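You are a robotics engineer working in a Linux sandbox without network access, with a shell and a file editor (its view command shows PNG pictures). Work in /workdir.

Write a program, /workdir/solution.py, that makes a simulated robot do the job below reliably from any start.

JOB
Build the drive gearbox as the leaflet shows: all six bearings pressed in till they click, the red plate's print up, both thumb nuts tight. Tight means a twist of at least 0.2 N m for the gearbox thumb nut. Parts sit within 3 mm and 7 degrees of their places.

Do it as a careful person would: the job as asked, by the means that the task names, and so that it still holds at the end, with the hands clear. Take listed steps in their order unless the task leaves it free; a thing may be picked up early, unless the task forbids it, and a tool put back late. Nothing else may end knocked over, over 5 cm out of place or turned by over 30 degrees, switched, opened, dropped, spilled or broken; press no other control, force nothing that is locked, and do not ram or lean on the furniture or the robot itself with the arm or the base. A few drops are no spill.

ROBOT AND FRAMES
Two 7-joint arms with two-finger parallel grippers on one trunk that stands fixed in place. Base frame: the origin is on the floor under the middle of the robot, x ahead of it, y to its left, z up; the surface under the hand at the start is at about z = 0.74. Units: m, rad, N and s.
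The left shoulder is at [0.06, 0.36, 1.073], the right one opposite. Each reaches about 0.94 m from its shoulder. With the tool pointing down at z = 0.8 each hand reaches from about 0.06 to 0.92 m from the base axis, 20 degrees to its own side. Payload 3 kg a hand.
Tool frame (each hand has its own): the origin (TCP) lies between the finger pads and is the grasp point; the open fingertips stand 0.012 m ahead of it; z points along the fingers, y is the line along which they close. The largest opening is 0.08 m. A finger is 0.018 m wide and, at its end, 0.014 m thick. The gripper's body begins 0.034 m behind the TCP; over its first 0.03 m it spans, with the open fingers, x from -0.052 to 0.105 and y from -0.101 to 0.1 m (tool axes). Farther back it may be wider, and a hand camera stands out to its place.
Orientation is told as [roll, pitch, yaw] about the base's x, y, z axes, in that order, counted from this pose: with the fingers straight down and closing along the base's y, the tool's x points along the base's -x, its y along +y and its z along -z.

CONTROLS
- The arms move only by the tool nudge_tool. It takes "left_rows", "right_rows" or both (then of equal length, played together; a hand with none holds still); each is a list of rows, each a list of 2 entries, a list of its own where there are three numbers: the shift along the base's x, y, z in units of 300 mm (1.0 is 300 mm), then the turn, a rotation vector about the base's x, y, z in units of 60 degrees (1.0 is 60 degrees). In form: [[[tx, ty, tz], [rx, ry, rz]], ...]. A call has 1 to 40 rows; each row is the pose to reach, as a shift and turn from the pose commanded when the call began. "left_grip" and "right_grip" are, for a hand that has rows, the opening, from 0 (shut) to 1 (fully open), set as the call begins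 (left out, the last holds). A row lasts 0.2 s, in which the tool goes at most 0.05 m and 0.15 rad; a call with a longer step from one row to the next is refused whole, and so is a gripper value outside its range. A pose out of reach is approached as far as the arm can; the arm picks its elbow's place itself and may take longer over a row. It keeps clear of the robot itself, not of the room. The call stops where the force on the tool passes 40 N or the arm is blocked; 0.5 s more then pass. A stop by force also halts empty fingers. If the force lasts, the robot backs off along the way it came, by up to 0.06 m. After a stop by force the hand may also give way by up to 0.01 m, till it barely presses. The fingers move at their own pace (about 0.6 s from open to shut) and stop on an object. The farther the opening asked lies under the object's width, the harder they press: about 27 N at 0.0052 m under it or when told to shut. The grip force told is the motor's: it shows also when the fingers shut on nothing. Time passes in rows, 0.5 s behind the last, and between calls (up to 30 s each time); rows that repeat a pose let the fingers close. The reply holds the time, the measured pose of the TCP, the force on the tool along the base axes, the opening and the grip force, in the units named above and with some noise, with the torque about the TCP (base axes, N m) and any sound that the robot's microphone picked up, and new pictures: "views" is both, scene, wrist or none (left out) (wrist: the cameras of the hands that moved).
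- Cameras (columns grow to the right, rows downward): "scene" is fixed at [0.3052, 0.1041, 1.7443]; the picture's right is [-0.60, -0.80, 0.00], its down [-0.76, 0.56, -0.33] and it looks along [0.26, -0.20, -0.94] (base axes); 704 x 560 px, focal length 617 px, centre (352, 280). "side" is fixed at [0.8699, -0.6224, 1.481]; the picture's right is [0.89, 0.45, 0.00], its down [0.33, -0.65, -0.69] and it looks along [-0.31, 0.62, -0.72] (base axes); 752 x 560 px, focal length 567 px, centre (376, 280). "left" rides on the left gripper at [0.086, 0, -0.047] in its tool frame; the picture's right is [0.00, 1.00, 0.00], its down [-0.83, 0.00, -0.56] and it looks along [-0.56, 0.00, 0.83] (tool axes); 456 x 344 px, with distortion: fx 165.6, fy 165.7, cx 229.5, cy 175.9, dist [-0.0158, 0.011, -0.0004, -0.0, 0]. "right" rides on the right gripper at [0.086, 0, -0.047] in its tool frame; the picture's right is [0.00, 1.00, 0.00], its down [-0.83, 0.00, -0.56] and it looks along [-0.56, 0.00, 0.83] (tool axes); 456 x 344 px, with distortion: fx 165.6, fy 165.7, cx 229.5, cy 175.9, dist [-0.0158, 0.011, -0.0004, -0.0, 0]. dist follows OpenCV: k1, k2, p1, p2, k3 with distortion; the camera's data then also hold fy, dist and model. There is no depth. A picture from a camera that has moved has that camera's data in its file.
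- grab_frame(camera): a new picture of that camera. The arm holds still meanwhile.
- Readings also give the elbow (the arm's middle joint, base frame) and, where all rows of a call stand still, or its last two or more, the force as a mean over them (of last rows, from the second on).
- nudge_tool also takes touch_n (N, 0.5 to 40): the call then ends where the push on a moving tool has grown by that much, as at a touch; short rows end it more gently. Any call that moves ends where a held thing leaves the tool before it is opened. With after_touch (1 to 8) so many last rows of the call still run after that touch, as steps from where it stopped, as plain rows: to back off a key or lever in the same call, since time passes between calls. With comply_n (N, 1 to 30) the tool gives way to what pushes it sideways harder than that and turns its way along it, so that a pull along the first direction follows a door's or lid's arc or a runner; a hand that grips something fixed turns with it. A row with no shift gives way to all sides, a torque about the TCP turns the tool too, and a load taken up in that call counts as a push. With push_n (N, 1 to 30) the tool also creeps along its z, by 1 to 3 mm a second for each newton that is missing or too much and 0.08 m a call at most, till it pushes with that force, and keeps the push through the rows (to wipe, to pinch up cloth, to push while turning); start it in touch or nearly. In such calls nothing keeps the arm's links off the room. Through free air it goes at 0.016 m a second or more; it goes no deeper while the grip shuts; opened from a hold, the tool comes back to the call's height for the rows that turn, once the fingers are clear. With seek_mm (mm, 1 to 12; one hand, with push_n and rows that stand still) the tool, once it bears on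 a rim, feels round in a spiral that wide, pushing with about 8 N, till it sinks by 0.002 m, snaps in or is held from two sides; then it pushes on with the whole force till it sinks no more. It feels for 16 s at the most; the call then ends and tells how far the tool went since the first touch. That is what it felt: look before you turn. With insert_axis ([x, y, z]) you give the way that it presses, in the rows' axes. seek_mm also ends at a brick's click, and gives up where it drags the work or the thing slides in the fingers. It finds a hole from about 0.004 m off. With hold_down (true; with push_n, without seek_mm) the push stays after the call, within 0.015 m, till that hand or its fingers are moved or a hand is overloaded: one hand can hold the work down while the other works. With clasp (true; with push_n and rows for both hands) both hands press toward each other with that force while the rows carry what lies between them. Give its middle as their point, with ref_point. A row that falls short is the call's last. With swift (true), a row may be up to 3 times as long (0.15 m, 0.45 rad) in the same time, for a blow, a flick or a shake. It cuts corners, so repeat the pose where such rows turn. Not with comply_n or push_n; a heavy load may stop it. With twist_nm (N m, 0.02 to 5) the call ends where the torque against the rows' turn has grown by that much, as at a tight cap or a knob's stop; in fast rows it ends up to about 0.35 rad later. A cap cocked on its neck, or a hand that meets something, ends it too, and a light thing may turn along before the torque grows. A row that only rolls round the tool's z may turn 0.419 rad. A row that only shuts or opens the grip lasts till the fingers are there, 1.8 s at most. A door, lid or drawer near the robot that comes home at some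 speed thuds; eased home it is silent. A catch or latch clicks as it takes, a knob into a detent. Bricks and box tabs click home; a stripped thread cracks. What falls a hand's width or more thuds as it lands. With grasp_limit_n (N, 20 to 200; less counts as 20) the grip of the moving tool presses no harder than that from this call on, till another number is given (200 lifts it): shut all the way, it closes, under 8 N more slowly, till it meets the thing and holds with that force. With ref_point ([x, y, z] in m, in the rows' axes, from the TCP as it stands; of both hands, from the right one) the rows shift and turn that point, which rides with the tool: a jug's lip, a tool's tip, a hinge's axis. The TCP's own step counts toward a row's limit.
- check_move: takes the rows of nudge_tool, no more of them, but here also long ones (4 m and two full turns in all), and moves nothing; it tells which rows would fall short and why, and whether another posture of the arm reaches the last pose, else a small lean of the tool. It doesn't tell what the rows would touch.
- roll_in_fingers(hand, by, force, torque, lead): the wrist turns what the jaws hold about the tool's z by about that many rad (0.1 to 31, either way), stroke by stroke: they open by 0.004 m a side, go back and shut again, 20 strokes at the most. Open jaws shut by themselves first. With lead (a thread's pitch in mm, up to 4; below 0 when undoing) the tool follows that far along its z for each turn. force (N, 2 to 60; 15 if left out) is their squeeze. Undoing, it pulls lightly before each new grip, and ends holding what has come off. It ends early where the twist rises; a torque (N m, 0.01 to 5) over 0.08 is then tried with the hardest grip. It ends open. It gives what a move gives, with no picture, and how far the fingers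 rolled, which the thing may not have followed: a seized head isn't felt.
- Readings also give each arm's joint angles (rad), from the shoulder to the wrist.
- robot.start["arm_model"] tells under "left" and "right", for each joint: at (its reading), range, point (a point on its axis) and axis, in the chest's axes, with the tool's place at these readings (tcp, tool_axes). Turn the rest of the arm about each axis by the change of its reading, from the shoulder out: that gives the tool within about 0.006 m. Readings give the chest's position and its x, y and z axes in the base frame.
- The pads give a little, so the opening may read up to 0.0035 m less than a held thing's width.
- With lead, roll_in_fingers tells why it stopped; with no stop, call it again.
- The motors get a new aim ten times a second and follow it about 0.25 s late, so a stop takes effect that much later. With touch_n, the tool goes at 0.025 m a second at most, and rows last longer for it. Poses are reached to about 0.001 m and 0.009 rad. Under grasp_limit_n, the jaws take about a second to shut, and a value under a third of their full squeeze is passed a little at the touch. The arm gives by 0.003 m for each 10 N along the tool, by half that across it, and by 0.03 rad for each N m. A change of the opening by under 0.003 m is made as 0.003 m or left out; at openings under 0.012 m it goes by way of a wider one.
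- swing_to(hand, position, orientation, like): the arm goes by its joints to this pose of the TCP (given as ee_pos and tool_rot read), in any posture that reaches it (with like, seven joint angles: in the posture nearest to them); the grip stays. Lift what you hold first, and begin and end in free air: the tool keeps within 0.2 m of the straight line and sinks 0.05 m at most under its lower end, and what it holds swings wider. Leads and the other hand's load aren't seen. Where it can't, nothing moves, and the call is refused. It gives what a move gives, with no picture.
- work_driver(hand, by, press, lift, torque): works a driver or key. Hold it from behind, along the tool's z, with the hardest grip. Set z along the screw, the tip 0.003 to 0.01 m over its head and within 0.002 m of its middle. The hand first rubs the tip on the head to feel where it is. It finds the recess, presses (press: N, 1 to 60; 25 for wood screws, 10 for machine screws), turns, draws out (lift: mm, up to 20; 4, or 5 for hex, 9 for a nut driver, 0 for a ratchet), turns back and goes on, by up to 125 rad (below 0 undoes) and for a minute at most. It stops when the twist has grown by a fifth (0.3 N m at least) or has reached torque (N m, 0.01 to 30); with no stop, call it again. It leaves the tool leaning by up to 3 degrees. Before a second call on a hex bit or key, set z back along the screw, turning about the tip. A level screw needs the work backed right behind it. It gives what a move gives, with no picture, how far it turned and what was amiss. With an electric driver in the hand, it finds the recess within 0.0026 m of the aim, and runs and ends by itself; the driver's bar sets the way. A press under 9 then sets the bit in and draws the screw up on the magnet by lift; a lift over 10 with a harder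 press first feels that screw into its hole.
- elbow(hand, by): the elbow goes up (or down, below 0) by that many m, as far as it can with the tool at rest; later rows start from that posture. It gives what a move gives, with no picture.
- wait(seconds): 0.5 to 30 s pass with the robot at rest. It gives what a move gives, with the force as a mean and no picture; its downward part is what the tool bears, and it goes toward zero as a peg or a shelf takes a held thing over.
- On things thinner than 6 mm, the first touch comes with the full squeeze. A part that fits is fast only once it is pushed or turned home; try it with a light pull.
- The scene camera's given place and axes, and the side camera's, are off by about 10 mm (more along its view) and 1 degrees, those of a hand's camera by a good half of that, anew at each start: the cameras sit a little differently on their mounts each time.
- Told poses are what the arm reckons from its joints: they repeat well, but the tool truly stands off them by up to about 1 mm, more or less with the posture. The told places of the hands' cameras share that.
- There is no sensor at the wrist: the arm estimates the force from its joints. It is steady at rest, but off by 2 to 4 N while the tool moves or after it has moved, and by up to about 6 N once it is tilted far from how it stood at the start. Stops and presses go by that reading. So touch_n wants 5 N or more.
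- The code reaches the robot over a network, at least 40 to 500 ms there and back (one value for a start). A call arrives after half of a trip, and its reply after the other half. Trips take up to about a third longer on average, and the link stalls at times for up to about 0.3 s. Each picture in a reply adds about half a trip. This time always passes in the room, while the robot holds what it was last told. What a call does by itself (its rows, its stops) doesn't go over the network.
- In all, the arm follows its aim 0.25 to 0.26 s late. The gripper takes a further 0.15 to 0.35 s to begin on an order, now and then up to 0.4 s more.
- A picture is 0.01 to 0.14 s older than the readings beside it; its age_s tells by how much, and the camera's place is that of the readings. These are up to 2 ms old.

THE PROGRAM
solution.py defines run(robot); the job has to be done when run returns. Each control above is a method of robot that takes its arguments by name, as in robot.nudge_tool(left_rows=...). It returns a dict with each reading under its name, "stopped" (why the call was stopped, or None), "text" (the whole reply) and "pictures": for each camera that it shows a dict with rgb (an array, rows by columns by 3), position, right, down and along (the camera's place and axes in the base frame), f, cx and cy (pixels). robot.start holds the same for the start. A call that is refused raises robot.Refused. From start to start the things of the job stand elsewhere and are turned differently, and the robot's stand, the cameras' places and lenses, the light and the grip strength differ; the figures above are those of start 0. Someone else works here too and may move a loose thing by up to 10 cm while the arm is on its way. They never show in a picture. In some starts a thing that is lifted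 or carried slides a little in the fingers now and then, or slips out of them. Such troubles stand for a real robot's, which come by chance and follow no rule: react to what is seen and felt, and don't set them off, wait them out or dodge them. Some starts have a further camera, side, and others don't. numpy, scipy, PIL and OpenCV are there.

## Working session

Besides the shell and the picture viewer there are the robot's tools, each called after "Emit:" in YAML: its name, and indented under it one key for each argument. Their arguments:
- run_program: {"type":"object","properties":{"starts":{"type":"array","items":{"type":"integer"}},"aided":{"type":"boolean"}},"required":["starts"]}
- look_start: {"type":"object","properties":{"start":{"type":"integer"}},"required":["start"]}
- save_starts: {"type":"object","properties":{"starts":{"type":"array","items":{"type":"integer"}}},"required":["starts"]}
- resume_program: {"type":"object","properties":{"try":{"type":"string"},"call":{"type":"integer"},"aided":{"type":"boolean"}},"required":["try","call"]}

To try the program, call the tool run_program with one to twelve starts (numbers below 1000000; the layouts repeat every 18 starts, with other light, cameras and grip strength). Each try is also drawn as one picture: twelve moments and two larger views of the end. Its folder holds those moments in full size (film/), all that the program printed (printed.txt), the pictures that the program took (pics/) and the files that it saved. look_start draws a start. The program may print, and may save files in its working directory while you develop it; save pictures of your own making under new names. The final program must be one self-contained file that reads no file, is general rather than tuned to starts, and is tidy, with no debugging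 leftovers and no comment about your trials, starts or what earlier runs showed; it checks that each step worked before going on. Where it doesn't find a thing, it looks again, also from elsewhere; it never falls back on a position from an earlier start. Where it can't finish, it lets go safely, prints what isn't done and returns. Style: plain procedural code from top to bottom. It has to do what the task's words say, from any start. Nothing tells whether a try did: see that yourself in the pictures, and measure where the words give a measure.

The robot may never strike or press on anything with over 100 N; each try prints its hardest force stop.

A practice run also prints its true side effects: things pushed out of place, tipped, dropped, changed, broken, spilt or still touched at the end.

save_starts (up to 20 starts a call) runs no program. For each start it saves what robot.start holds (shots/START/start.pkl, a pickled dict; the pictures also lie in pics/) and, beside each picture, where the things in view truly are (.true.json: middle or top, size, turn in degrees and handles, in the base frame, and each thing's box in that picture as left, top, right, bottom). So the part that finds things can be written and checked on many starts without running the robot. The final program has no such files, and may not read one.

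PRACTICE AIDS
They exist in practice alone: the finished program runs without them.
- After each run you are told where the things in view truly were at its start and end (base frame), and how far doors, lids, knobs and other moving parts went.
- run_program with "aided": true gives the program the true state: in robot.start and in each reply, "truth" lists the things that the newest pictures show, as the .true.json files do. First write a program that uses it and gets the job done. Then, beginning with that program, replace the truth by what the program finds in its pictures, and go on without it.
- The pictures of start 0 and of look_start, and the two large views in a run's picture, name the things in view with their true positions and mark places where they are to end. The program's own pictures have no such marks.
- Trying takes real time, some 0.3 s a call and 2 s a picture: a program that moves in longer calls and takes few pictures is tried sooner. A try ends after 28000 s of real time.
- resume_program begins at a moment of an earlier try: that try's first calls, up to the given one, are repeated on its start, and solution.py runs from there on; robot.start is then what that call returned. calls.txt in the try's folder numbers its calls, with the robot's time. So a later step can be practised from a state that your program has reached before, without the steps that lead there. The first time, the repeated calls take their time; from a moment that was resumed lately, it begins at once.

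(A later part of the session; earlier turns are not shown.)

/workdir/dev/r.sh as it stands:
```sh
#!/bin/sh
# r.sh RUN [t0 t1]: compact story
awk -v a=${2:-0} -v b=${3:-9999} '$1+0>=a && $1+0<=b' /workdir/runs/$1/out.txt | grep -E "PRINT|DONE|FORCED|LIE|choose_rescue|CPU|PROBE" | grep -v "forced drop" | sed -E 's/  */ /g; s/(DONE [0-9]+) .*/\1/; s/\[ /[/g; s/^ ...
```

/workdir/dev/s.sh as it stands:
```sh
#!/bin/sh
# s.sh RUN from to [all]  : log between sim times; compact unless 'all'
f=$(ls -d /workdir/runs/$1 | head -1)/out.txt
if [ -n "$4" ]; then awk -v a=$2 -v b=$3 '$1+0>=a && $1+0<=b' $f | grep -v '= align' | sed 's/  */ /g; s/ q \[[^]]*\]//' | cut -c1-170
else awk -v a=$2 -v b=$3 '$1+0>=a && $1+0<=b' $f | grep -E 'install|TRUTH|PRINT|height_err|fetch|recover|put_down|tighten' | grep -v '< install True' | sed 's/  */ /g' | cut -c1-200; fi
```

```bash
cd /workdir; for s in 216 217 218 219; do echo == $s; dev/r.sh 027_start$s | grep -v "= rescue" | sed 's/ \[(.*//; s/ \[\]//; s/LIE bearing/B/; s/score//' | tr '\n' ';' | cut -c1-900; echo; dev/r.sh 027_start$s | grep "= rescue" | head -3; grep -c "> swing" runs/027_start$s/out.txt; done; dev/s.sh 027_start219 110 150 all | grep -v "picture" | cut -c1-150 | head -40
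```

```text
== 216
83 PRINT SCRIPT flip bearing;103 B [433.8 -26.3 744.3] tilt 178  1.01;153 B [413.3 150.9 744.1] tilt 179  1.05;207 B [495.1 242.3 744.6] tilt 178  1.04;256 B [415.5 148.5 744.3] tilt 178  1.05;306 B [415.6 149.2 744.4] tilt 180  1.04;355 B [415.2 150.8 744.5] tilt 179  1.04;405 B [416. 149.7 744.2] tilt 179  1.04;459 B [495.4 241.7 744.6] tilt 179  1.04;508 B [412.3 150.4 744. ] tilt 179  1.04;558 B [415. 148.9 744.2] tilt 178  1.05;612 B [492.9 236.7 744.3] tilt 180  1.04;661 B [414.8 148.8 744.3] tilt 178  1.04;715 B [495.6 240.1 744.4] tilt 179  1.05;765 B [417.1 151.3 744.5] tilt 179  1.04;814 B [417. 149.9 744.2] tilt 180  1.03;863 B [412.7 151.2 744.4] tilt 178  1.04;902 CPU 82;

103 = rescue -> left[433.8 -26.3 756.7 -2802.6 -523.6 0. ] final 1.08 c13.5
153 = rescue -> left[413.3 150.9 756.7 902.7 -523.6 0. ] final 1.08 c13.2
207 = rescue -> left[495.1 242.3 756.7 -1854.3 -523.6 0. ] final 1.08 c13.0
20
== 217
107 PRINT SCRIPT flip bearing;132 B [512.4 252.6 744.6] tilt 179  0.87;193 B [483.8 286.6 744.4] tilt 179  0.86;253 B [459.5 307.5 744.3] tilt 179  0.85;311 B [459.3 327.6 744.3] tilt 179  0.86;327 PRINT Step 1: the bearing is not between the fingers.;355 B [671.5 162.8 765.7] tilt 105  0.35;376 B [483.5 299.4 755.6] tilt 71  0.06;407 B [312.3 -325.1 753.7] tilt 91  0.77;428 B [319.8 -313.1 752.5] tilt 116  0.63;446 PRINT Step 1: the bearing is not between the fingers.;483 B [658. 78.1 767.2] tilt 108  0.31;503 B [547.6 245.1 755.1] tilt 127  0.09;535 B [313.1 -325.4 757.6] tilt 89  0.78;555 B [320.4 -330.7 753.5] tilt 115  0.63;575 PRINT Step 1: the bearing is not between the fingers.;600 B [670. 163.8 766.2] tilt 104  0.36;621 B [483.1 297.9 756. ] tilt 68  0.05;654 B [313.7 -327.1 757.8] tilt 90  0.76;675 B [319.7 -334.8 754. ] tilt 116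  0.63;694 PRINT Step 1: the bearing is not betwe

132 = rescue -> left[512.4 252.6 756.7 -3186.2 -523.6 0. ] final 1.08 c13.1
193 = rescue -> left[483.8 286.6 756.7 -3200.4 -523.6 0. ] final 1.08 c13.2
253 = rescue -> left[459.5 307.5 756.7 -2339.1 -523.6 0. ] final 1.08 c13.3
19
== 218
73 PRINT SCRIPT flip bearing;106 B [459. -63.1 744.4] tilt 179  0.99;159 B [461.8 -48.4 744.5] tilt 179  0.99;210 B [460.6 -47.3 744.8] tilt 179  1.01;261 B [461.3 -48.9 744.5] tilt 178  0.98;320 B [461.3 -49. 744.8] tilt 179  0.99;372 B [460.7 -48.8 744.5] tilt 178  0.99;423 B [462.2 -46.4 744.8] tilt 179  1.00;476 B [461.9 -45.6 744.6] tilt 180  1.01;529 B [461.5 -49. 744.5] tilt 179  1.00;557 PRINT Step 1: stopped in row 4 (left hand): the held thing left the tool;580 B [460.8 -52.1 744.5] tilt 179  0.99;631 B [440.9 -51.4 744.7] tilt 179  0.99;683 B [412. -190.1 744.8] tilt 179  1.00;735 B [410.7 -210.1 744.6] tilt 179  1.01;786 B [427.5 -250.1 744.8] tilt 179  1.00;837 B [396.8 -261.6 744.8] tilt 179  1.00;888 B [420.1 -309.5 745. ] tilt 179  0.98;901 CPU 81;

106 = rescue -> left[459. -63.1 756.7 -3939.7 -523.6 0. ] final 1.08 c13.1
159 = rescue -> left[461.8 -48.4 756.7 -2436.9 -523.6 0. ] final 1.08 c13.3
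210 = rescue -> left[460.6 -47.3 756.7 -2464.3 -523.6 0. ] final 1.08 c13.3
19
== 219
45 PRINT Step 1: no bearing where the scene camera saw one.;112 PRINT SCRIPT flip bearing;132 B [447.1 148.5 744.6] tilt 179  0.97;183 B [431.8 207.9 744.6] tilt 178  0.98;204 PRINT Step 1: stopped in row 7 (left hand): the held thing left the tool;225 B [429.1 201.2 744.9] tilt 179  1.00;239 PRINT Step 1: stopped in row 3 (left hand): the held thing left the tool;261 B [430.7 199.4 744.7] tilt 179  1.01;311 B [479.1 382.4 744.9] tilt 179  1.04;361 B [479.5 402.6 745.2] tilt 178  1.04;412 B [479.7 399.7 745.1] tilt 179  1.04;463 B [476.6 382.4 745.2] tilt 179  1.04;514 B [432.6 389.9 745. ] tilt 179  1.02;565 B [388. 396.5 745. ] tilt 179  1.01;615 B [393.4 353.7 744.7] tilt 179  1.02;666 B [390.8 340.4 744.7] tilt 179  1.02;716 B [389.8 322.5 744.8] tilt 178  1.03;766 B [399. 399.5 744.8] tilt 179  1.01;815 B [394.7 437.3 744.9] tilt 179  1.00;865 B [397.8 418.6 744.8] tilt 179  0.99;90

132 = rescue -> left[447.1 148.5 756.7 -3538.6 -523.6 0. ] final 1.08 c13.1
183 = rescue -> left[431.8 207.9 756.7 1005.9 -523.6 0. ] final 1.08 c13.2
225 = rescue -> left[429.1 201.2 756.7 -2340.3 -523.6 0. ] final 1.08 c13.2
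22
 111.5 . l 1 [728.6 163.5 859.9] [ -5. 0. 246.] F [-1.6 -0.5 -1.2] T-0.10 w22.9 g0 
 112.3 = find_part short shaft [728.9 163.6 740. 0. ] 0.012 -> ([734.9 160.7 740. 0. ] 0.321)
 112.3 = find_part long shaft [728.9 163.6 747. 0. ] 0.012 -> ([731.3 160.5 747. 0. ] 1.05)
 112.3 < look_at True
 112.3 PRINT SCRIPT flip bearing
 112.3 > search bearing
 112.3 . l 4 [728.8 163.9 980.1] [ -5. 0. 246.] F [-1. 2.2 -1.7] T0.00 w22.9 g0 
 113.9 > swing left [ 300. 530. 1000. 0. 0. 0.]
 113.9 . l 0 [299.3 530.3 999.7] [-3. -2. -2.] F [-1.5 0.9 0.4] T-0.13 w22.9 g0 
 117.1 = new_places bearing -> ([448.4 147.4 752. ])
 117.1 > look_for bearing [448.4 147.4 752. ] 0.035
 117.1 . l 11 [448.8 147. 830.3] [ 7. 5. 505.] F [-1.3 0.5 1. ] T-0.15 w0.0 g28 
 120.5 . l 1 [448.9 147.3 830.3] [ 5. 5. 504.] F [-1.3 0. -0.2] T-0.13 w0.0 g28 
 121.3 . l 10 [449. 147.1 830.2] [ 5. 3. -698.] F [-2.5 -0.3 0.1] T-0.12 w0.0 g27 
 124.3 . l 1 [448.9 147. 830.2] [ 3. 3. -696.] F [-2.6 -0.3 0.2] T-0.12 w0.0 g27 
 125.1 . l 10 [449.1 147.2 829.9] [ 6. 5. -1897.] F [-1.8 -0.7 0.4] T0.07 w0.0 g27 
 127.8 . l 1 [449.1 147.2 829.8] [ 3. 5. -1895.] F [-1.7 -0.6 0.3] T0.07 w0.0 g27 
 128.6 . l 10 [449.2 147. 830.5] [ 5. 0. -3100.] F [-0.3 1.2 0.5] T-0.08 w0.0 g27 
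 131.4 . l 1 [449.2 147. 830.5] [ 4. 0. -3098.] F [-0.3 1.3 0.7] T-0.08 w0.0 g27 
 132.2 LIE bearing [447.1 148.5 744.6] tilt 179 head -23 score 0.97 [([0.447, 0.149, 0.745], 0, 152.0)]
 132.2 < look_for (0.9682 [447.1 148.5 744.6] arr)
 132.2 > retrieve bearing [447.1 148.5 744.6] arr
 132.2 > rescue bearing [447.1 148.5 744.6] arr
 132.2 = choose_rescue bearing [447.1 148.5 744.6] -> left[ 447.1 148.5 756.7 -3538.6 -523.6 0. ] final 1.08 c13.1
 132.2 . l 5 [447.8 148.9 850.5] [ 4. 4. 2747.] F [ 0. -0.3 -1.8] T0.05 w39.1 g0 
 135.9 . l 5 [447.3 148.5 850.5] [ 5. -520. 2744.] F [-1.2 0.2 -0.1] T-0.02 w39.1 g0 
 137.5 . l 5 [447.9 148.4 771.4] [ 5. -522. 2744.] F [-0.3 -2.4 -0.5] T-0.22 w39.1 g0 
 139.1 . l 8 {'touch_n': 7} [448. 147.9 760.2] [ 5. -520. 2744.] F [-0.1 0.3 0.9] T-0.21 w39.1 g0 
 141.3 . l 2 [447.9 148. 760.3] [ 5. -520. 2744.] F [-0.2 0.2 0.6] T-0.22 w39.1 g0 
 142.3 . l 3 [448.2 147.8 756.7] [ 5. -520. 2744.] F [ 0. -0.9 -0.4] T-0.17 w39.1 g0 
 143.5 . l 2 [448.1 147.9 756.5] [ 5. -520. 2744.] F [-0.1 -0.8 -0.3] T-0.17 w30.4 g35 
 144.9 > put_down 1.082
 144.9 . l 3 [447.8 148.2 775.1] [ 5. -520. 2744.] F [ 0.3 0.6 -0.3] T-0.28 w30.4 g36 
 146.1 = free_place 1.082 -> [ 440. 180. 767.8 -1242.4 1082.1 0. ]
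 146.1 . l 7 [448.2 148.3 781.8] [ 5. -2. 2747.] F [-0.9 0.9 -0.1] T-0.07 w30.4 g35 
 149.0 . l 18 [440.4 179.4 790.1] [ 0. 2. -1246.] F [-2.1 0.2 -1.3] T-0.02 w30.4 g35 
```

```bash
cd /workdir; ls runs | tail -12; wc -l src/*
```

```text
025_start209
025_start210
025_start211
025_start3
026_start212
026_start213
026_start214
026_start215
027_start216
027_start217
027_start218
027_start219
  194 src/a_head.py
  214 src/b_vision.py
  175 src/b_wander.py
  288 src/c_motion.py
  293 src/d_survey.py
  206 src/e_plan.py
  305 src/f_handle.py
  128 src/f_strays.py
   69 src/g_run.py
 1872 total
```

```bash
cd /workdir; cat src/f_strays.py
```

```text
# ---------------------------------------------------------------- parts that have gone astray

def look_round(job, middle, z):
    """Pictures of a place from four sides."""
    hand = nearest_hand(job, [*middle[:2], z])
    pose, home = tool([*middle[:2], z], 0), np.array([0.55, 0.25 * SIDES[hand]])
    while spare_reach(hand, pose) < 0.02:
        pose[:2] += 0.03 * (home - pose[:2])
    yaws, views = yaws_at(hand, pose, 9)[1::2], []
    for yaw in yaws[::1 if job.aim[hand][3] < yaws.mean() else -1]:
        travel(job, hand, lifted(job, tool(pose, yaw), obstacles(job), 0, 10 * MM), opening=0)
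        views.append(hand_view(job, hand))
        if np.hypot(*(pose[:2] - job.base[:2])) < 0.1:
            fit_base(job, views[-1], 4 * MM)
    return views


def look_for(job, scene, kind, place, half):
    """The score and the lie of the likeliest part of this kind within `half` of a place."""
    def look(place, half, z):
        views, step = look_round(job, place, z), next_step(job, kind)
        return find_lie(views, scene, kind, known_things(job), place, half, spot_of(job, step, step.seat))

    z = 0.865 if half > 0.05 or kind == 'plate' else 0.83
    score, middle, axes = look(place, half, z)
    if score > 0.45 and (np.hypot(*(middle - place)[:2]) > 0.015 or z - middle[2] > 0.11):
        closer = look(middle, 0.012, middle[2] + (0.105 if kind == 'plate' else 0.075))
        if closer[0] > score - 0.1 or score < 0.7:
            return closer
    return score, middle, axes


def new_places(job, scene, kind):
    """The places beside the gearbox at which the scene shows something new of this kind's colour."""
    new = scene.new & ~silhouettes(scene, known_things(job))
    labels, count = ndimage.label(ndimage.binary_dilation(new, iterations=3))
    tint, picture, places = scene.colours[KIT[kind].colour] * new, scene.picture, []
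    areas = ndimage.sum(tint, labels, np.arange(1, count + 1))
    for label in 1 + np.argsort(-areas)[:np.sum(areas > 10)]:
        row, column = ndimage.center_of_mass(tint, labels, label)
        ray = scene.axes @ [column - picture['cx'], row - picture['cy'], picture['f']]
        places.append(scene.eye + ray * (TABLE + 0.012 - scene.eye[2]) / ray[2])
    return [place for place in places if NEAR_EDGE < place[0] < 1.0 and abs(place[1]) < 0.7][:3]


def resume(job, step, foot):
    """Finishes a step whose part was found in its place."""
    if step.kind in ('bearing', 'nut'):
        ways = [(cost, hand, yaw) for hand in job.calibrated for yaw, cost in approaches(job, step, hand)]
        if not ways:
            raise Setback(f'no hand can get at the {step.kind} at {step.spot}')
        _, hand, yaw = min(ways)
        kit, place = KIT[step.kind], spot_of(job, step, 0)
        travel(job, hand, tool([*place[:2], 0.84], yaw), kit.width + 9 * MM)
        move(job, hand, (tool([*place[:2], foot + kit.height + TIPS + 10 * MM], yaw), NEAR))
        if step.kind == 'nut':
            grip_at(job, hand, tool([*place[:2], foot + kit.hold], yaw), 'nut', kit.width)
    finish(job, step)


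def rescue(job, kind, middle, axes):
    """Picks up a part that lies anyhow, and puts it on the table: upright, or so that it can be set upright next."""
    grasp = choose_rescue(job, kind, middle, axes)
    hand, pose = grasp.hand, grasp.pose
    clear = max(grasp.body[:, 2].max() + 0.03, pose[2] + 0.02)
    lean_to(job, hand, at_height(pose, max(clear, 0.85)), grasp.width + 9 * MM)
    move(job, hand, (at_height(pose, clear - 8 * MM), NEAR * 2))
    if all(feel_down(job, hand, pose[2] + 3 * MM) > pose[2] + 5 * MM for _ in range(2)):
        raise Setback(f'the fingers do not get round the {kind}')
    width = grip_at(job, hand, pose, kind, grasp.width, 5.5 * MM)
    here = where(job, hand)
    offset = np.r_[np.zeros(3), np.arctan2(axes[1, 0], axes[0, 0]) - here[3]]
    job.held = SimpleNamespace(kind=kind, offset=offset, body=(grasp.body - here[:3]) @ about_z(here[3]),
                               axis=grasp.axis @ about_z(here[3]), pitch=pose[4], width=width)
    put_down(job, grasp.final)
    rise(job, 0.86)


def retrieve(job, kind, middle, axes):
    """Does with a part that was found what its lie calls for."""
    kit, step = KIT[kind], LEAFLET[len(job.done)]
    body = middle + (body_of(kind) - [0, 0, kit.height / 2]) @ axes.T
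    itself = (cKDTree(body[:, :2]).query(job.clutter[:, :2])[0] < 0.012) & (job.clutter[:, 2] < TABLE + 0.015)
    job.clutter = job.clutter[~itself]
    up = axes[2, 2] if kind in ONE_WAY_UP else abs(axes[2, 2])
    upright = up > np.cos(np.radians(4 if kind == 'plate' else 10))
    pose = np.r_[middle - [0, 0, kit.height / 2], np.arctan2(axes[1, 0], axes[0, 0]) * (kind == 'plate')]
    seat = spot_of(job, step, step.release if kind == 'nut' else step.seat)
    ground = min([TABLE, {'long shaft': RACK, 'plate': STAND}.get(kind, TABLE)], key=lambda z: abs(z - pose[2]))
    if upright and kind == step.kind and np.hypot(*(pose - seat)[:2]) < 3.5 * MM and pose[2] < seat[2] + 4 * MM:
        resume(job, step, pose[2])
    elif upright and pose[2] < ground + 3.5 * MM and not covers(KIT['base'].shape, job.base, middle, 0):
        job.parts.append(SimpleNamespace(kind=kind, pose=at_height(pose, ground), score=SURE))
    else:
        rescue(job, kind, middle, axes)


def search(job, kind):
    """Looks for a part that is lacking: where the scene has changed, on the gearbox, then all over the table."""
    photograph(job)
    scene, found = compare_scene(job), [(0.58,)]
    job.parts = [part for part in job.parts if not marked(scene, scene.gone, part)]
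    lid = placed(tops(KIT['base'].shape[:1]), at_height(job.base, TABLE))
    if sample(scene.things.astype(np.uint8), project(scene, [lid]), cv2.INTER_NEAREST).mean() < 0.8:
        job.base, _ = find_gearbox(job, scene, job.base, 0.12)
        find_base(job)
    looks = [(place, 0.05 if kind == 'plate' else 0.035, 0.15) for place in new_places(job, scene, kind)]
    if job.touched:
        solids, taken_at = job.touched[-1]
        looks += [(job.base[:3], 0.12, 0)] + [(taken_at[:3], 0.045, 0)] * (solids is KIT[kind].shape)
    for place, half, credit in looks:
        score, *lie = look_for(job, scene, kind, place, half)
        found.append((score + credit, *lie))
        if score + credit > 0.82:
            break
    _, *lie = max(found, key=lambda find: find[0])
    if lie:
        return retrieve(job, kind, *lie)
    read_scene(job)
    if lacking(job, kind) > 0:
        for place in np.mgrid[0.42:0.85:0.19, -0.38:0.5:0.2, TABLE:1].reshape(3, -1).T:
            score, *lie = look_for(job, scene, kind, place, 0.12)
            if score > 0.7:
                return retrieve(job, kind, *lie)
        job.setbacks += 10
        raise Setback(f'no {kind} is to be seen')
```

```bash
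cd /workdir; cat src/a_head.py src/c_motion.py
```

```text
"""Builds the drive gearbox of the leaflet with two arms, the scene camera and the hand cameras."""
from itertools import product
from types import SimpleNamespace

import cv2
import numpy as np
from scipy import ndimage
from scipy.optimize import least_squares
from scipy.sparse import csr_matrix
from scipy.sparse.csgraph import dijkstra
from scipy.spatial import cKDTree
from scipy.spatial.transform import Rotation

MM = 0.001
TABLE, NEAR_EDGE = 0.74, 0.31
RACK, STAND = 0.747, 0.754   # the heights at which the long shaft and the plate are laid out


# ---------------------------------------------------------------- the kit
# A shape is an array of upright rounded boxes, one a row: x, y, half length and half width of
# the straight sides, corner radius, bottom, top. A row without height is a line on a face.

def disc(radius, bottom, top=None, x=0.0, y=0.0):
    return [x, y, 0, 0, radius, bottom, bottom if top is None else top]


def shape(*rows):
    return np.array(rows, float).reshape(-1, 7) * MM


def ring_part(colour, radius, height, bore, width, hold=14.7):
    return SimpleNamespace(colour=colour, radius=radius * MM, height=height * MM, bore=bore * MM,
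                           width=width * MM, hold=hold * MM,
                           shape=shape(disc(radius, 0, height), disc(bore, height)))


def shaft_part(height, hold):
    return SimpleNamespace(colour='grey', radius=7.3 * MM, height=height * MM, bore=0.0,
                           width=12.7 * MM, hold=hold * MM,
                           shape=shape(disc(4.75, 0, 10.5), disc(6.8, 10.5, 36), disc(4.75, 36, height - 0.6),
                                       disc(4.2, height)))


# width: between the fingers; hold: height of the TCP over the part's foot when it is gripped
KIT = {
    'bearing': ring_part('grey', 15.7, 9, 4.85, 30.3, hold=14.5),
    'short shaft': shaft_part(48, hold=37),
    'long shaft': shaft_part(66, hold=40),
    'small black gear': ring_part('dark', 12.5, 12, 6.85, 23.3),
    'large black gear': ring_part('dark', 27.5, 12, 6.85, 54.3),
    'small bronze gear': ring_part('bronze', 15, 12, 6.85, 28.6),
    'large bronze gear': ring_part('bronze', 25, 12, 6.85, 49.2),
    'spacer': ring_part('light', 10.5, 13.5, 6.85, 19.6),
    'standoff': ring_part('blue', 7.8, 29.4, 3.15, 15.0, hold=28),
    'nut': ring_part('green', 12.6, 13.2, 3.15, 24.4, hold=17.5),
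}
KIT['bearing'].shape = shape(disc(14.25, 0, 7), disc(15.7, 7, 9), disc(11.7, 9), disc(9.2, 9), disc(4.85, 9))
KIT['nut'].shape = shape(disc(8, 0, 4.5), disc(12.6, 4.5, 13.2), disc(2.9, 13.2))

# The frames of the base and of the plate lie in the middle hole, with x toward OUT.
SPOTS = {'IN': (-40.5, 0), 'MID': (0, 0), 'OUT': (40.5, 0), 'IN stud': (-75.8, -14), 'OUT stud': (82.2, 14)}
HOLES, STUDS = ('IN', 'MID', 'OUT'), ('IN stud', 'OUT stud')
KIT['base'] = SimpleNamespace(
    colour='dark', height=14 * MM,
    shape=shape([2.3, 0, 91, 30, 6, 6, 14], *[disc(14.35, 14, None, *SPOTS[s]) for s in HOLES],
                *[disc(2.6, 14, 63.3, *SPOTS[s]) for s in STUDS]))
KIT['plate'] = SimpleNamespace(
    colour='red', height=6 * MM, width=16.8 * MM, hold=13.9 * MM,
    shape=shape([3.2, 0, 88, 23, 6, 0, 6], *[disc(14.2, 6, None, *SPOTS[s]) for s in HOLES],
                *[disc(2.85, 6, None, *SPOTS[s]) for s in STUDS]))


def step(kind, spot, entry, release, seat):
    """Heights of the part's foot: where it first meets its place, is let go, and ends."""
    return SimpleNamespace(kind=kind, spot=spot, at=np.array([*SPOTS[spot], 0]) * MM,
                           entry=entry * MM, release=release * MM, seat=seat * MM)


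LEAFLET = [
    *[step('bearing', spot, 14, 12, 7.5) for spot in HOLES],
    step('short shaft', 'IN', 16.5, 6, 6),
    step('short shaft', 'MID', 16.5, 6, 6),
    step('long shaft', 'OUT', 16.5, 6, 6),
    step('small black gear', 'IN', 54, 16.5, 16.5),
    step('large black gear', 'MID', 54, 16.5, 16.5),
    step('spacer', 'OUT', 72, 29, 16.5),
    step('spacer', 'IN', 54, 28.5, 28.5),
    step('small bronze gear', 'MID', 54, 28.5, 28.5),
    step('large bronze gear', 'OUT', 72, 30, 30),
    *[step('standoff', spot, 63.3, 14, 14) for spot in STUDS],
    step('plate', 'MID', 63.3, 56, 43.4),
    step('bearing', 'IN', 54, 48, 43),
    step('bearing', 'MID', 54, 48, 43),
    step('bearing', 'OUT', 72, 48, 43),
    *[step('nut', spot, 63.3, 56.5, 49.4) for spot in STUDS],
]
SHOULDER = 42 * MM   # where the hexagon of a seated shaft ends
ONE_WAY_UP = ('bearing', 'short shaft', 'long shaft', 'plate', 'nut')


# ---------------------------------------------------------------- geometry
# A pose is x, y, z of the foot, and yaw.

def about_z(angle):
    return Rotation.from_euler('z', angle).as_matrix()


def about_y(angle):
    return Rotation.from_euler('y', angle).as_matrix()


def wrapped(angle):
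    return (angle + np.pi) % (2 * np.pi) - np.pi


def placed(points, pose):
    return np.asarray(points) @ about_z(pose[3]).T + pose[:3]


def outside(row, x, y):
    """How far x, y lie outside the footprint of one row of a shape."""
    return np.hypot(np.maximum(abs(x - row[0]) - row[2], 0), np.maximum(abs(y - row[1]) - row[3], 0)) - row[4]


def rim(row):
    """Points round the footprint of one row of a shape, and their outward normals."""
    x, y, half_x, half_y, radius = row[:5]
    count = 4 * int(np.clip(radius / MM, 3, 12))
    angle = (np.arange(count) + 0.5) * 2 * np.pi / count
    normals = np.c_[np.cos(angle), np.sin(angle)]
    points = np.sign(normals) * [half_x, half_y] + radius * normals
    for normal in np.array([[1, 0], [-1, 0], [0, 1], [0, -1]]):
        along = abs(normal[::-1]) * [half_x, half_y]
        side = np.linspace(-along, along, int(along.sum() / MM)) + normal * [half_x + radius, half_y + radius]
        points, normals = np.vstack([points, side]), np.vstack([normals, np.tile(normal, (len(side), 1))])
    return points + [x, y], normals


def covers(solids, pose, points, margin):
    """Which points lie over or near the footprint of the solids at this pose."""
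    x, y, _ = np.moveaxis((np.asarray(points) - pose[:3]) @ about_z(pose[3]), -1, 0)
    return np.min([outside(row, x, y) for row in solids], axis=0) < margin


def shifted(solids, by):
    return solids + [by[0], by[1], 0, 0, 0, by[2], by[2]]


def tops(solids):
    """Points all over the tops of the solids."""
    points = []
    for row in solids[solids[:, 6] > solids[:, 5]]:
        reach = row[2:4] + row[4]
        x, y = np.mgrid[-reach[0]:reach[0]:4 * MM, -reach[1]:reach[1]:4 * MM].reshape(2, -1) + row[:2, None]
        xy = np.vstack([np.c_[x, y][outside(row, x, y) < 0], rim(row)[0]])
        points.append(np.c_[xy, np.full(len(xy), row[6])])
    return np.vstack(points)


def hidden(points, eye, solids):
    """Which points the solids hide from the eye."""
    result = np.zeros(len(points), bool)
    for row in solids[solids[:, 6] > solids[:, 5]]:
        low = np.maximum(points[:, 2] + 0.5 * MM, row[5])
        heights = np.linspace(low, row[6], 4 + int((row[6] - row[5]) / (2 * MM)))
        share = (heights - points[:, 2]) / (eye[2] - points[:, 2])
        x, y = (points[:, k] + share * (eye[k] - points[:, k]) for k in (0, 1))
        result |= (low < row[6]) & (outside(row, x, y) < -0.5 * MM).any(axis=0)
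    return result


def contours(solids, eye):
    """Points on the edges of the solids that face the eye, and the edges' directions."""
    points, tangents = [], []
    for row in solids:
        xy, normals = rim(row)
        along = np.c_[-normals[:, 1], normals[:, 0], np.zeros(len(xy))]
        points.append(np.c_[xy, np.full(len(xy), row[6])])
        tangents.append(along)
        if row[6] == row[5]:
            continue
        facing = np.sum((eye[:2] - xy) * normals, axis=1) > 0
        points.append(np.c_[xy, np.full(len(xy), row[5])][facing][::2])
        tangents.append(along[facing][::2])
        toward = eye[:2] - row[:2]
        if row[2] == 0 and np.hypot(*toward) > 2 * row[4]:
            heights = np.arange(row[5] + MM, row[6], 1.5 * MM)
            for side in (-1, 1):
                angle = np.arctan2(toward[1], toward[0]) + side * np.arccos(row[4] / np.hypot(*toward))
                foot = row[:2] + row[4] * np.array([np.cos(angle), np.sin(angle)])
                points.append(np.c_[np.tile(foot, (len(heights), 1)), heights])
                tangents.append(np.tile([0, 0, 1.0], (len(heights), 1)))
    return np.vstack(points), np.vstack(tangents)



# ---------------------------------------------------------------- moving
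# A tool pose is x, y, z, yaw (not wrapped), pitch and roll. A positive pitch lifts the camera.

SIDES = {'left': 1, 'right': -1}
FAST, CARRY, NEAR, SLOW = 0.24, 0.16, 0.04, 0.0075   # m/s
HEADROOM = 12 * MM            # under a part that is carried
TIPS = 12.4 * MM              # from the TCP to the fingertips
WRIST_TURN = (-3.2, 1.6)      # the part of the last joint's range in which the arm keeps its posture
# Boxes round the hand, in the tool's axes: least and greatest x, least and greatest |y|, front z.
# The y of the fingers counts from the pad.
FINGER = np.array([[-9, 9, 0, 14.5, 12.4], [-10, 10, 0, 17, -4], [-10, 10, 0, 21, -10], [-11, 11, 0, 27, -19]]) * MM
PALM = np.array([[-20, 20, -101, 101, -30.5], [-52, 105, -23, 23, -45], [-33, 33, -101, 101, -45],
                 [-60, 60, -60, 60, -100]]) * MM


class Setback(Exception):
    """Something went otherwise than planned, and the step has to be begun anew."""


def tool(position, yaw, pitch=0.0):
    return np.array([*position[:3], yaw, pitch, 0.0])


def at_height(pose, z):
    return np.array([*pose[:2], z, *pose[3:]])


def turn_of(pose):
    return Rotation.from_euler('xyz', pose[:2:-1])


def tool_axes(pose):
    return turn_of(pose).as_matrix() * [-1, 1, -1]


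def shoulder_of(hand):
    return np.array([0.06, 0.36 * SIDES[hand], 1.073])


def outward(hand, position):
    """The yaw that points from the shoulder to this place."""
    return np.arctan2(*(position[:2] - shoulder_of(hand)[:2])[::-1])


def yaws_at(hand, position, count=19):
    """The yaws that the hand can take at this place, from the least to the greatest."""
    return np.sort(outward(hand, position) + SIDES[hand] * np.linspace(*WRIST_TURN, count))


def spare_reach(hand, pose):
    """How much farther the arm could stretch at this pose; below zero it is out of reach."""
    axis = tool_axes(pose)[:, 2]
    flange = pose[:3] - 0.207 * axis - shoulder_of(hand)
    along = flange @ axis
    stretch = np.hypot(along, np.linalg.norm(flange - along * axis) - 0.088)
    fold = np.hypot(*flange[:2]) - 0.28
    across = min(0.34, pose[0] - 0.18) + SIDES[hand] * pose[1]   # farther over, it would meet the other arm
    return min(0.712 - stretch, 3 * fold, across)


def lowest_height(pitch):
    """The least height of the TCP at which the hand keeps off the table."""
    finger, palm = ((boxes[:, 4:] * np.cos(pitch) - boxes[:, :2] * np.sin(pitch)).max() for boxes in (FINGER, PALM))
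    return TABLE + max(finger + 1.5 * MM, palm + 3 * MM)


def clearance(points, pose, opening):
    """The least distance from the hand to the points, which are the tops of things."""
    near = points[np.hypot(*(points[:, :2] - pose[:2]).T) < 0.17 + 0.12 * abs(pose[4])]
    if abs(pose[4]) > 0.1:   # a leaning hand can also meet the sides of things
        near = np.vstack([near[near[:, 2] - drop > TABLE] - [0, 0, drop] for drop in np.arange(0, 0.06, 0.008)])
    x, y, z = ((near - pose[:3]) @ tool_axes(pose)).T
    boxes = np.vstack([FINGER + [0, 0, opening / 2, opening / 2, 0], PALM])[:, :, None]
    gaps = np.array([np.maximum(boxes[:, 0] - x, x - boxes[:, 1]),
                     np.maximum(boxes[:, 2] - abs(y), abs(y) - boxes[:, 3]), z - boxes[:, 4]])
    return (np.linalg.norm(np.maximum(gaps, 0), axis=0) + np.minimum(gaps.max(axis=0), 0)).min(initial=0.1)


def note(job, reply):
    job.read.update(reply)
    job.heard += str(reply.get('heard', ''))


def where(job, hand):
    """The measured pose of the tool."""
    roll, pitch, yaw = job.read[hand + '_tool_rot']
    near = job.aim[hand][3]
    return np.array([*job.read[hand + '_ee_pos'], near + wrapped(yaw - near), pitch, roll])


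def move(job, hand, *legs, opening=None, turn_rate=0.7, rest=0, **options):
    """Takes the tool along legs of (pose, speed). Returns whether a touch or a twist ended it."""
    poses = [job.aim[hand]]
    for goal, speed in legs:
        change = goal - poses[-1]
        seconds = max(np.linalg.norm(change[:3]) / speed, np.linalg.norm(change[3:]) / turn_rate)
        poses += list(np.linspace(poses[-1], goal, 2 + int(seconds / 0.2))[1:])
    poses = poses[1:] + poses[-1:] * max(rest, not legs)
    if opening is not None:
        options[hand + '_grip'] = min(opening / 0.08, 1)
    for first in range(0, len(poses), 40):
        start, some = job.aim[hand], poses[first:first + 40]
        rows = [[((pose - start)[:3] / 0.3).tolist(),
                 ((turn_of(pose) * turn_of(start).inv()).as_rotvec() / (np.pi / 3)).tolist()] for pose in some]
        reply = job.robot.nudge_tool(**{hand + '_rows': rows}, **options)
        note(job, reply)
        job.aim[hand] = some[-1]
        miss = where(job, hand) - some[-1]
        short = max(np.linalg.norm(miss[:3]) / (8 * MM), abs(miss[3:]).max() / 0.15) * ('out of reach' in reply['text'])
        if not reply['stopped'] and short < 0.25:
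            continue
        job.aim[hand] = (start + some[-1]) / 2
        job.aim[hand] = where(job, hand)
        if not reply['stopped'] and short < 1:
            continue
        if not reply['stopped']:
            job.cramped = True
            raise Setback('the arm fell short')
        if 'left the tool' in reply['stopped'] or not options.keys() & {'touch_n', 'seek_mm'}:
            raise Setback(reply['stopped'])
        if 'touch_n' in options:
            job.aim[hand] = at_height(start, job.aim[hand][2])
        return True
    return False


def settle(job, hand, goal, within, speed=NEAR):
    """Goes to a pose and takes out what the joints' friction leaves."""
    move(job, hand, (goal, speed), rest=1)
    for _ in range(3):
        error = goal - where(job, hand)
        if np.hypot(*error[:2]) < within:
            return
        move(job, hand, (job.aim[hand] + error * [0.6, 0.6, 0.5, 0.6, 0, 0], NEAR))


def feel_down(job, hand, z):
    """Sinks slowly to z or till something bears the tool; returns the height that it reached."""
    move(job, hand, (at_height(job.aim[hand], z), SLOW), touch_n=7)
    return where(job, hand)[2]


def set_fingers(job, hand, opening):
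    """Opens or shuts the fingers, and returns the width at which they stand."""
    move(job, hand, opening=opening, rest=2)
    return job.read[hand + '_grip_width']


def rise(job, z=0.84):
    move(job, job.busy, (at_height(job.aim[job.busy], max(job.aim[job.busy][2], z)), CARRY / 2))


def swing(job, hand, pose):
    """Takes the arm by its joints to an upright pose, in its usual posture."""
    ahead = outward(hand, pose)
    like = [-SIDES[hand] * ahead, -0.4, 0, 2.5, 0, 1.0, SIDES[hand] * (pose[3] - ahead)]
    note(job, job.robot.swing_to(hand=hand, position=pose[:3].tolist(), orientation=[0, 0, pose[3]], like=like))
    job.aim[hand], job.cramped = pose, False
    job.aim[hand] = where(job, hand)


def unwind(job):
    """Gets the arm out of the cramped posture in which a leaning grasp may have left it."""
    hand, here = job.busy, job.aim[job.busy]
    if (job.cramped or abs(job.read[hand + '_joint angles'][4]) > 1.6) and here[2] > 0.775:
        job.cramped = False
        pose = tool([*here[:2], max(here[2] + 0.03, 0.93)], outward(hand, here))
        while spare_reach(hand, pose) < 0.03:
            pose[:2] += 0.03 * ([0.55, 0.25 * SIDES[hand]] - pose[:2])
        swing(job, hand, pose)


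def park(job):
    """Takes the hand that is at work out of the way and out of the scene camera's view."""
    hand = job.busy
    if hand:
        here = job.aim[hand]
        rest = tool([0.3, 0.53 * SIDES[hand], 1.0], 0)
        if here[2] < 0.97:
            inward = np.r_[(shoulder_of(hand) - here[:3])[:2] * (spare_reach(hand, here) < 0.06) / 15, 0, 0, 0, 0]
            move(job, hand, (at_height(here, max(here[2], 0.85)), CARRY / 2), (at_height(here + inward, 0.98), FAST))
        try:
            swing(job, hand, rest)
        except job.robot.Refused:
            move(job, hand, (rest, FAST))
        job.busy = None


def held_points(job, pose):
    """Points all over the held part when the tool is at this pose."""
    return placed(job.held.body @ about_y(pose[4] - job.held.pitch).T, pose)


def lifted(job, pose, points, opening, margin):
    """The pose, raised till the hand and what it holds are clear of the points."""
    pose = at_height(pose, max(pose[2], lowest_height(pose[4]) + margin))
    if job.held:
        body = held_points(job, pose)
        near = points[np.hypot(*(points[:, :2] - pose[:2]).T) < 0.14]
        under = cKDTree(body[:, :2]).query(near[:, :2], distance_upper_bound=1.5 * margin)[0] < 1
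        pose[2] += max(near[under, 2].max(initial=TABLE + 6 * MM) + HEADROOM - body[:, 2].min(), 0)
    while clearance(points, pose, opening) < margin:
        pose[2] += 3 * MM
    return pose


def route(job, hand, start, goal, points):
    """The corners of a way on which the held part keeps over the bare table where it can."""
    grid = np.mgrid[0.28:0.93:0.01, -0.55:0.56:0.01].reshape(2, -1).T
    gaps = cKDTree(points[:, :2]).query(grid)[0] - np.hypot(*job.held.body[:, :2].T).max()
    distance = np.hypot(*(grid - shoulder_of(hand)[:2]).T)
    tolls = 1 + 5 * ramp(gaps, 0.025, 0.005) + 100 * ((distance > 0.77) | (distance < 0.3))
    nodes = cKDTree(grid)
    one, other = nodes.query_pairs(0.023, output_type='ndarray').T
    costs = np.hypot(*(grid[one] - grid[other]).T) * (tolls[one] + tolls[other])
    first, last = nodes.query([start[:2], goal[:2]])[1]
    _, following = dijkstra(csr_matrix((costs, (one, other)), shape=(len(grid),) * 2), False, last, True)
    way = [first]
    while way[-1] != last:
        way.append(following[way[-1]])
    return cv2.approxPolyDP(grid[way].astype(np.float32), 0.008, False)[1:-1, 0]


def travel(job, hand, goal, opening=None, margin=10 * MM):
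    """Goes to a pose over everything that stands between, and no higher than that takes."""
    if job.busy != hand:
        park(job)
    job.busy = hand
    points, start = obstacles(job), job.aim[hand]
    width = max(opening or 0, job.read[hand + '_grip_width'])
    roundabout = job.held and job.held.kind != 'plate' and not start[4:].round(1).any() and margin >= 10 * MM
    corners = np.array([start[:2], *(route(job, hand, start, goal, points) if roundabout else []), goal[:2]])
    lengths = np.r_[0, np.cumsum(np.hypot(*np.diff(corners, axis=0).T) + 1e-6)]
    count = 2 + int(max(lengths[-1] / (1.5 * margin), np.linalg.norm((goal - start)[3:]) / 0.2))
    path = np.linspace(start, goal, count)
    path[:, :2] = np.array([np.interp(np.linspace(0, lengths[-1], count), lengths, side) for side in corners.T]).T
    path[:, 2] = np.minimum(path[:, 2], goal[2] if job.held else np.inf)
    heights = np.array([lifted(job, pose, points, width, margin)[2] for pose in path])
    heights = ndimage.maximum_filter1d(heights, 3 if job.held else 1)
    peak = heights.argmax()
    path[:, 2] = np.r_[np.maximum.accumulate(heights[:peak]), np.maximum.accumulate(heights[peak:][::-1])[::-1]]
    speed = CARRY if job.held else FAST
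    legs = [(path[0], speed / 2)] if path[0, 2] > start[2] + MM else []
    bends = np.r_[abs(np.diff(path[:, :3], 2, axis=0)).max(axis=1, initial=0) > MM, True]
    legs += [(pose, speed) for pose in path[1:][bends]] + [(goal, speed / 2)]
    move(job, hand, *legs, opening=opening)


def lean_to(job, hand, goal, opening=None, margin=10 * MM):
    """Travels to a pose of another pitch. The hand leans only on the spot, lest its wrist flip over."""
    start = job.aim[hand]
    for pose in (start, goal):
        upright = tool(pose, pose[3])
        if min(abs(pose[4]), abs(goal[4] - start[4])) > 0.1 and spare_reach(hand, upright) > 0.02:
            width = max(opening or 0, job.read[hand + '_grip_width'])
            travel(job, hand, lifted(job, upright, obstacles(job), width, 10 * MM), opening)
            unwind(job)
    travel(job, hand, goal, opening, margin)


def hand_view(job, hand):
    """What the hand's camera sees once the arm is at rest, and which pixels the hand itself covers."""
    move(job, hand)
    view = as_view(job.robot.grab_frame(camera=hand)['pictures'][hand], job.errors[hand])
    view.hand = hand_mask(view, where(job, hand), job.read[hand + '_grip_width'])
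    return view


def hand_mask(view, pose, opening):
    jaw = opening / 2 / MM
    side = np.array([[9, jaw + 15, 12.4], [10, jaw + 22, -10], [11, jaw + 28, -19], [20, jaw + 40, -30.5],
                     [20, 101, -30.5], [20, 101, -45]]) * MM
    outline = project(view, pose[:3] + np.vstack([side, side[::-1] * [1, -1, 1]]) @ tool_axes(pose).T)
    covered = cv2.fillPoly(np.zeros(view.picture['rgb'].shape[:2], np.uint8), [outline.round().astype(np.int32)], 1)
    return cv2.dilate(covered, np.ones((9, 9)))


def held_pose(job, pose):
    """The pose of the held part when the tool is at this pose."""
    return np.r_[placed(job.held.offset[:3], pose), pose[3] + job.held.offset[3]]


def tool_for(offset, pose, pitch):
    """The tool's pose that puts a part, which lies at this offset from the TCP, at this pose."""
    yaw = pose[3] - offset[3]
    return tool(pose[:3] - about_z(yaw) @ offset[:3], yaw, pitch)
```

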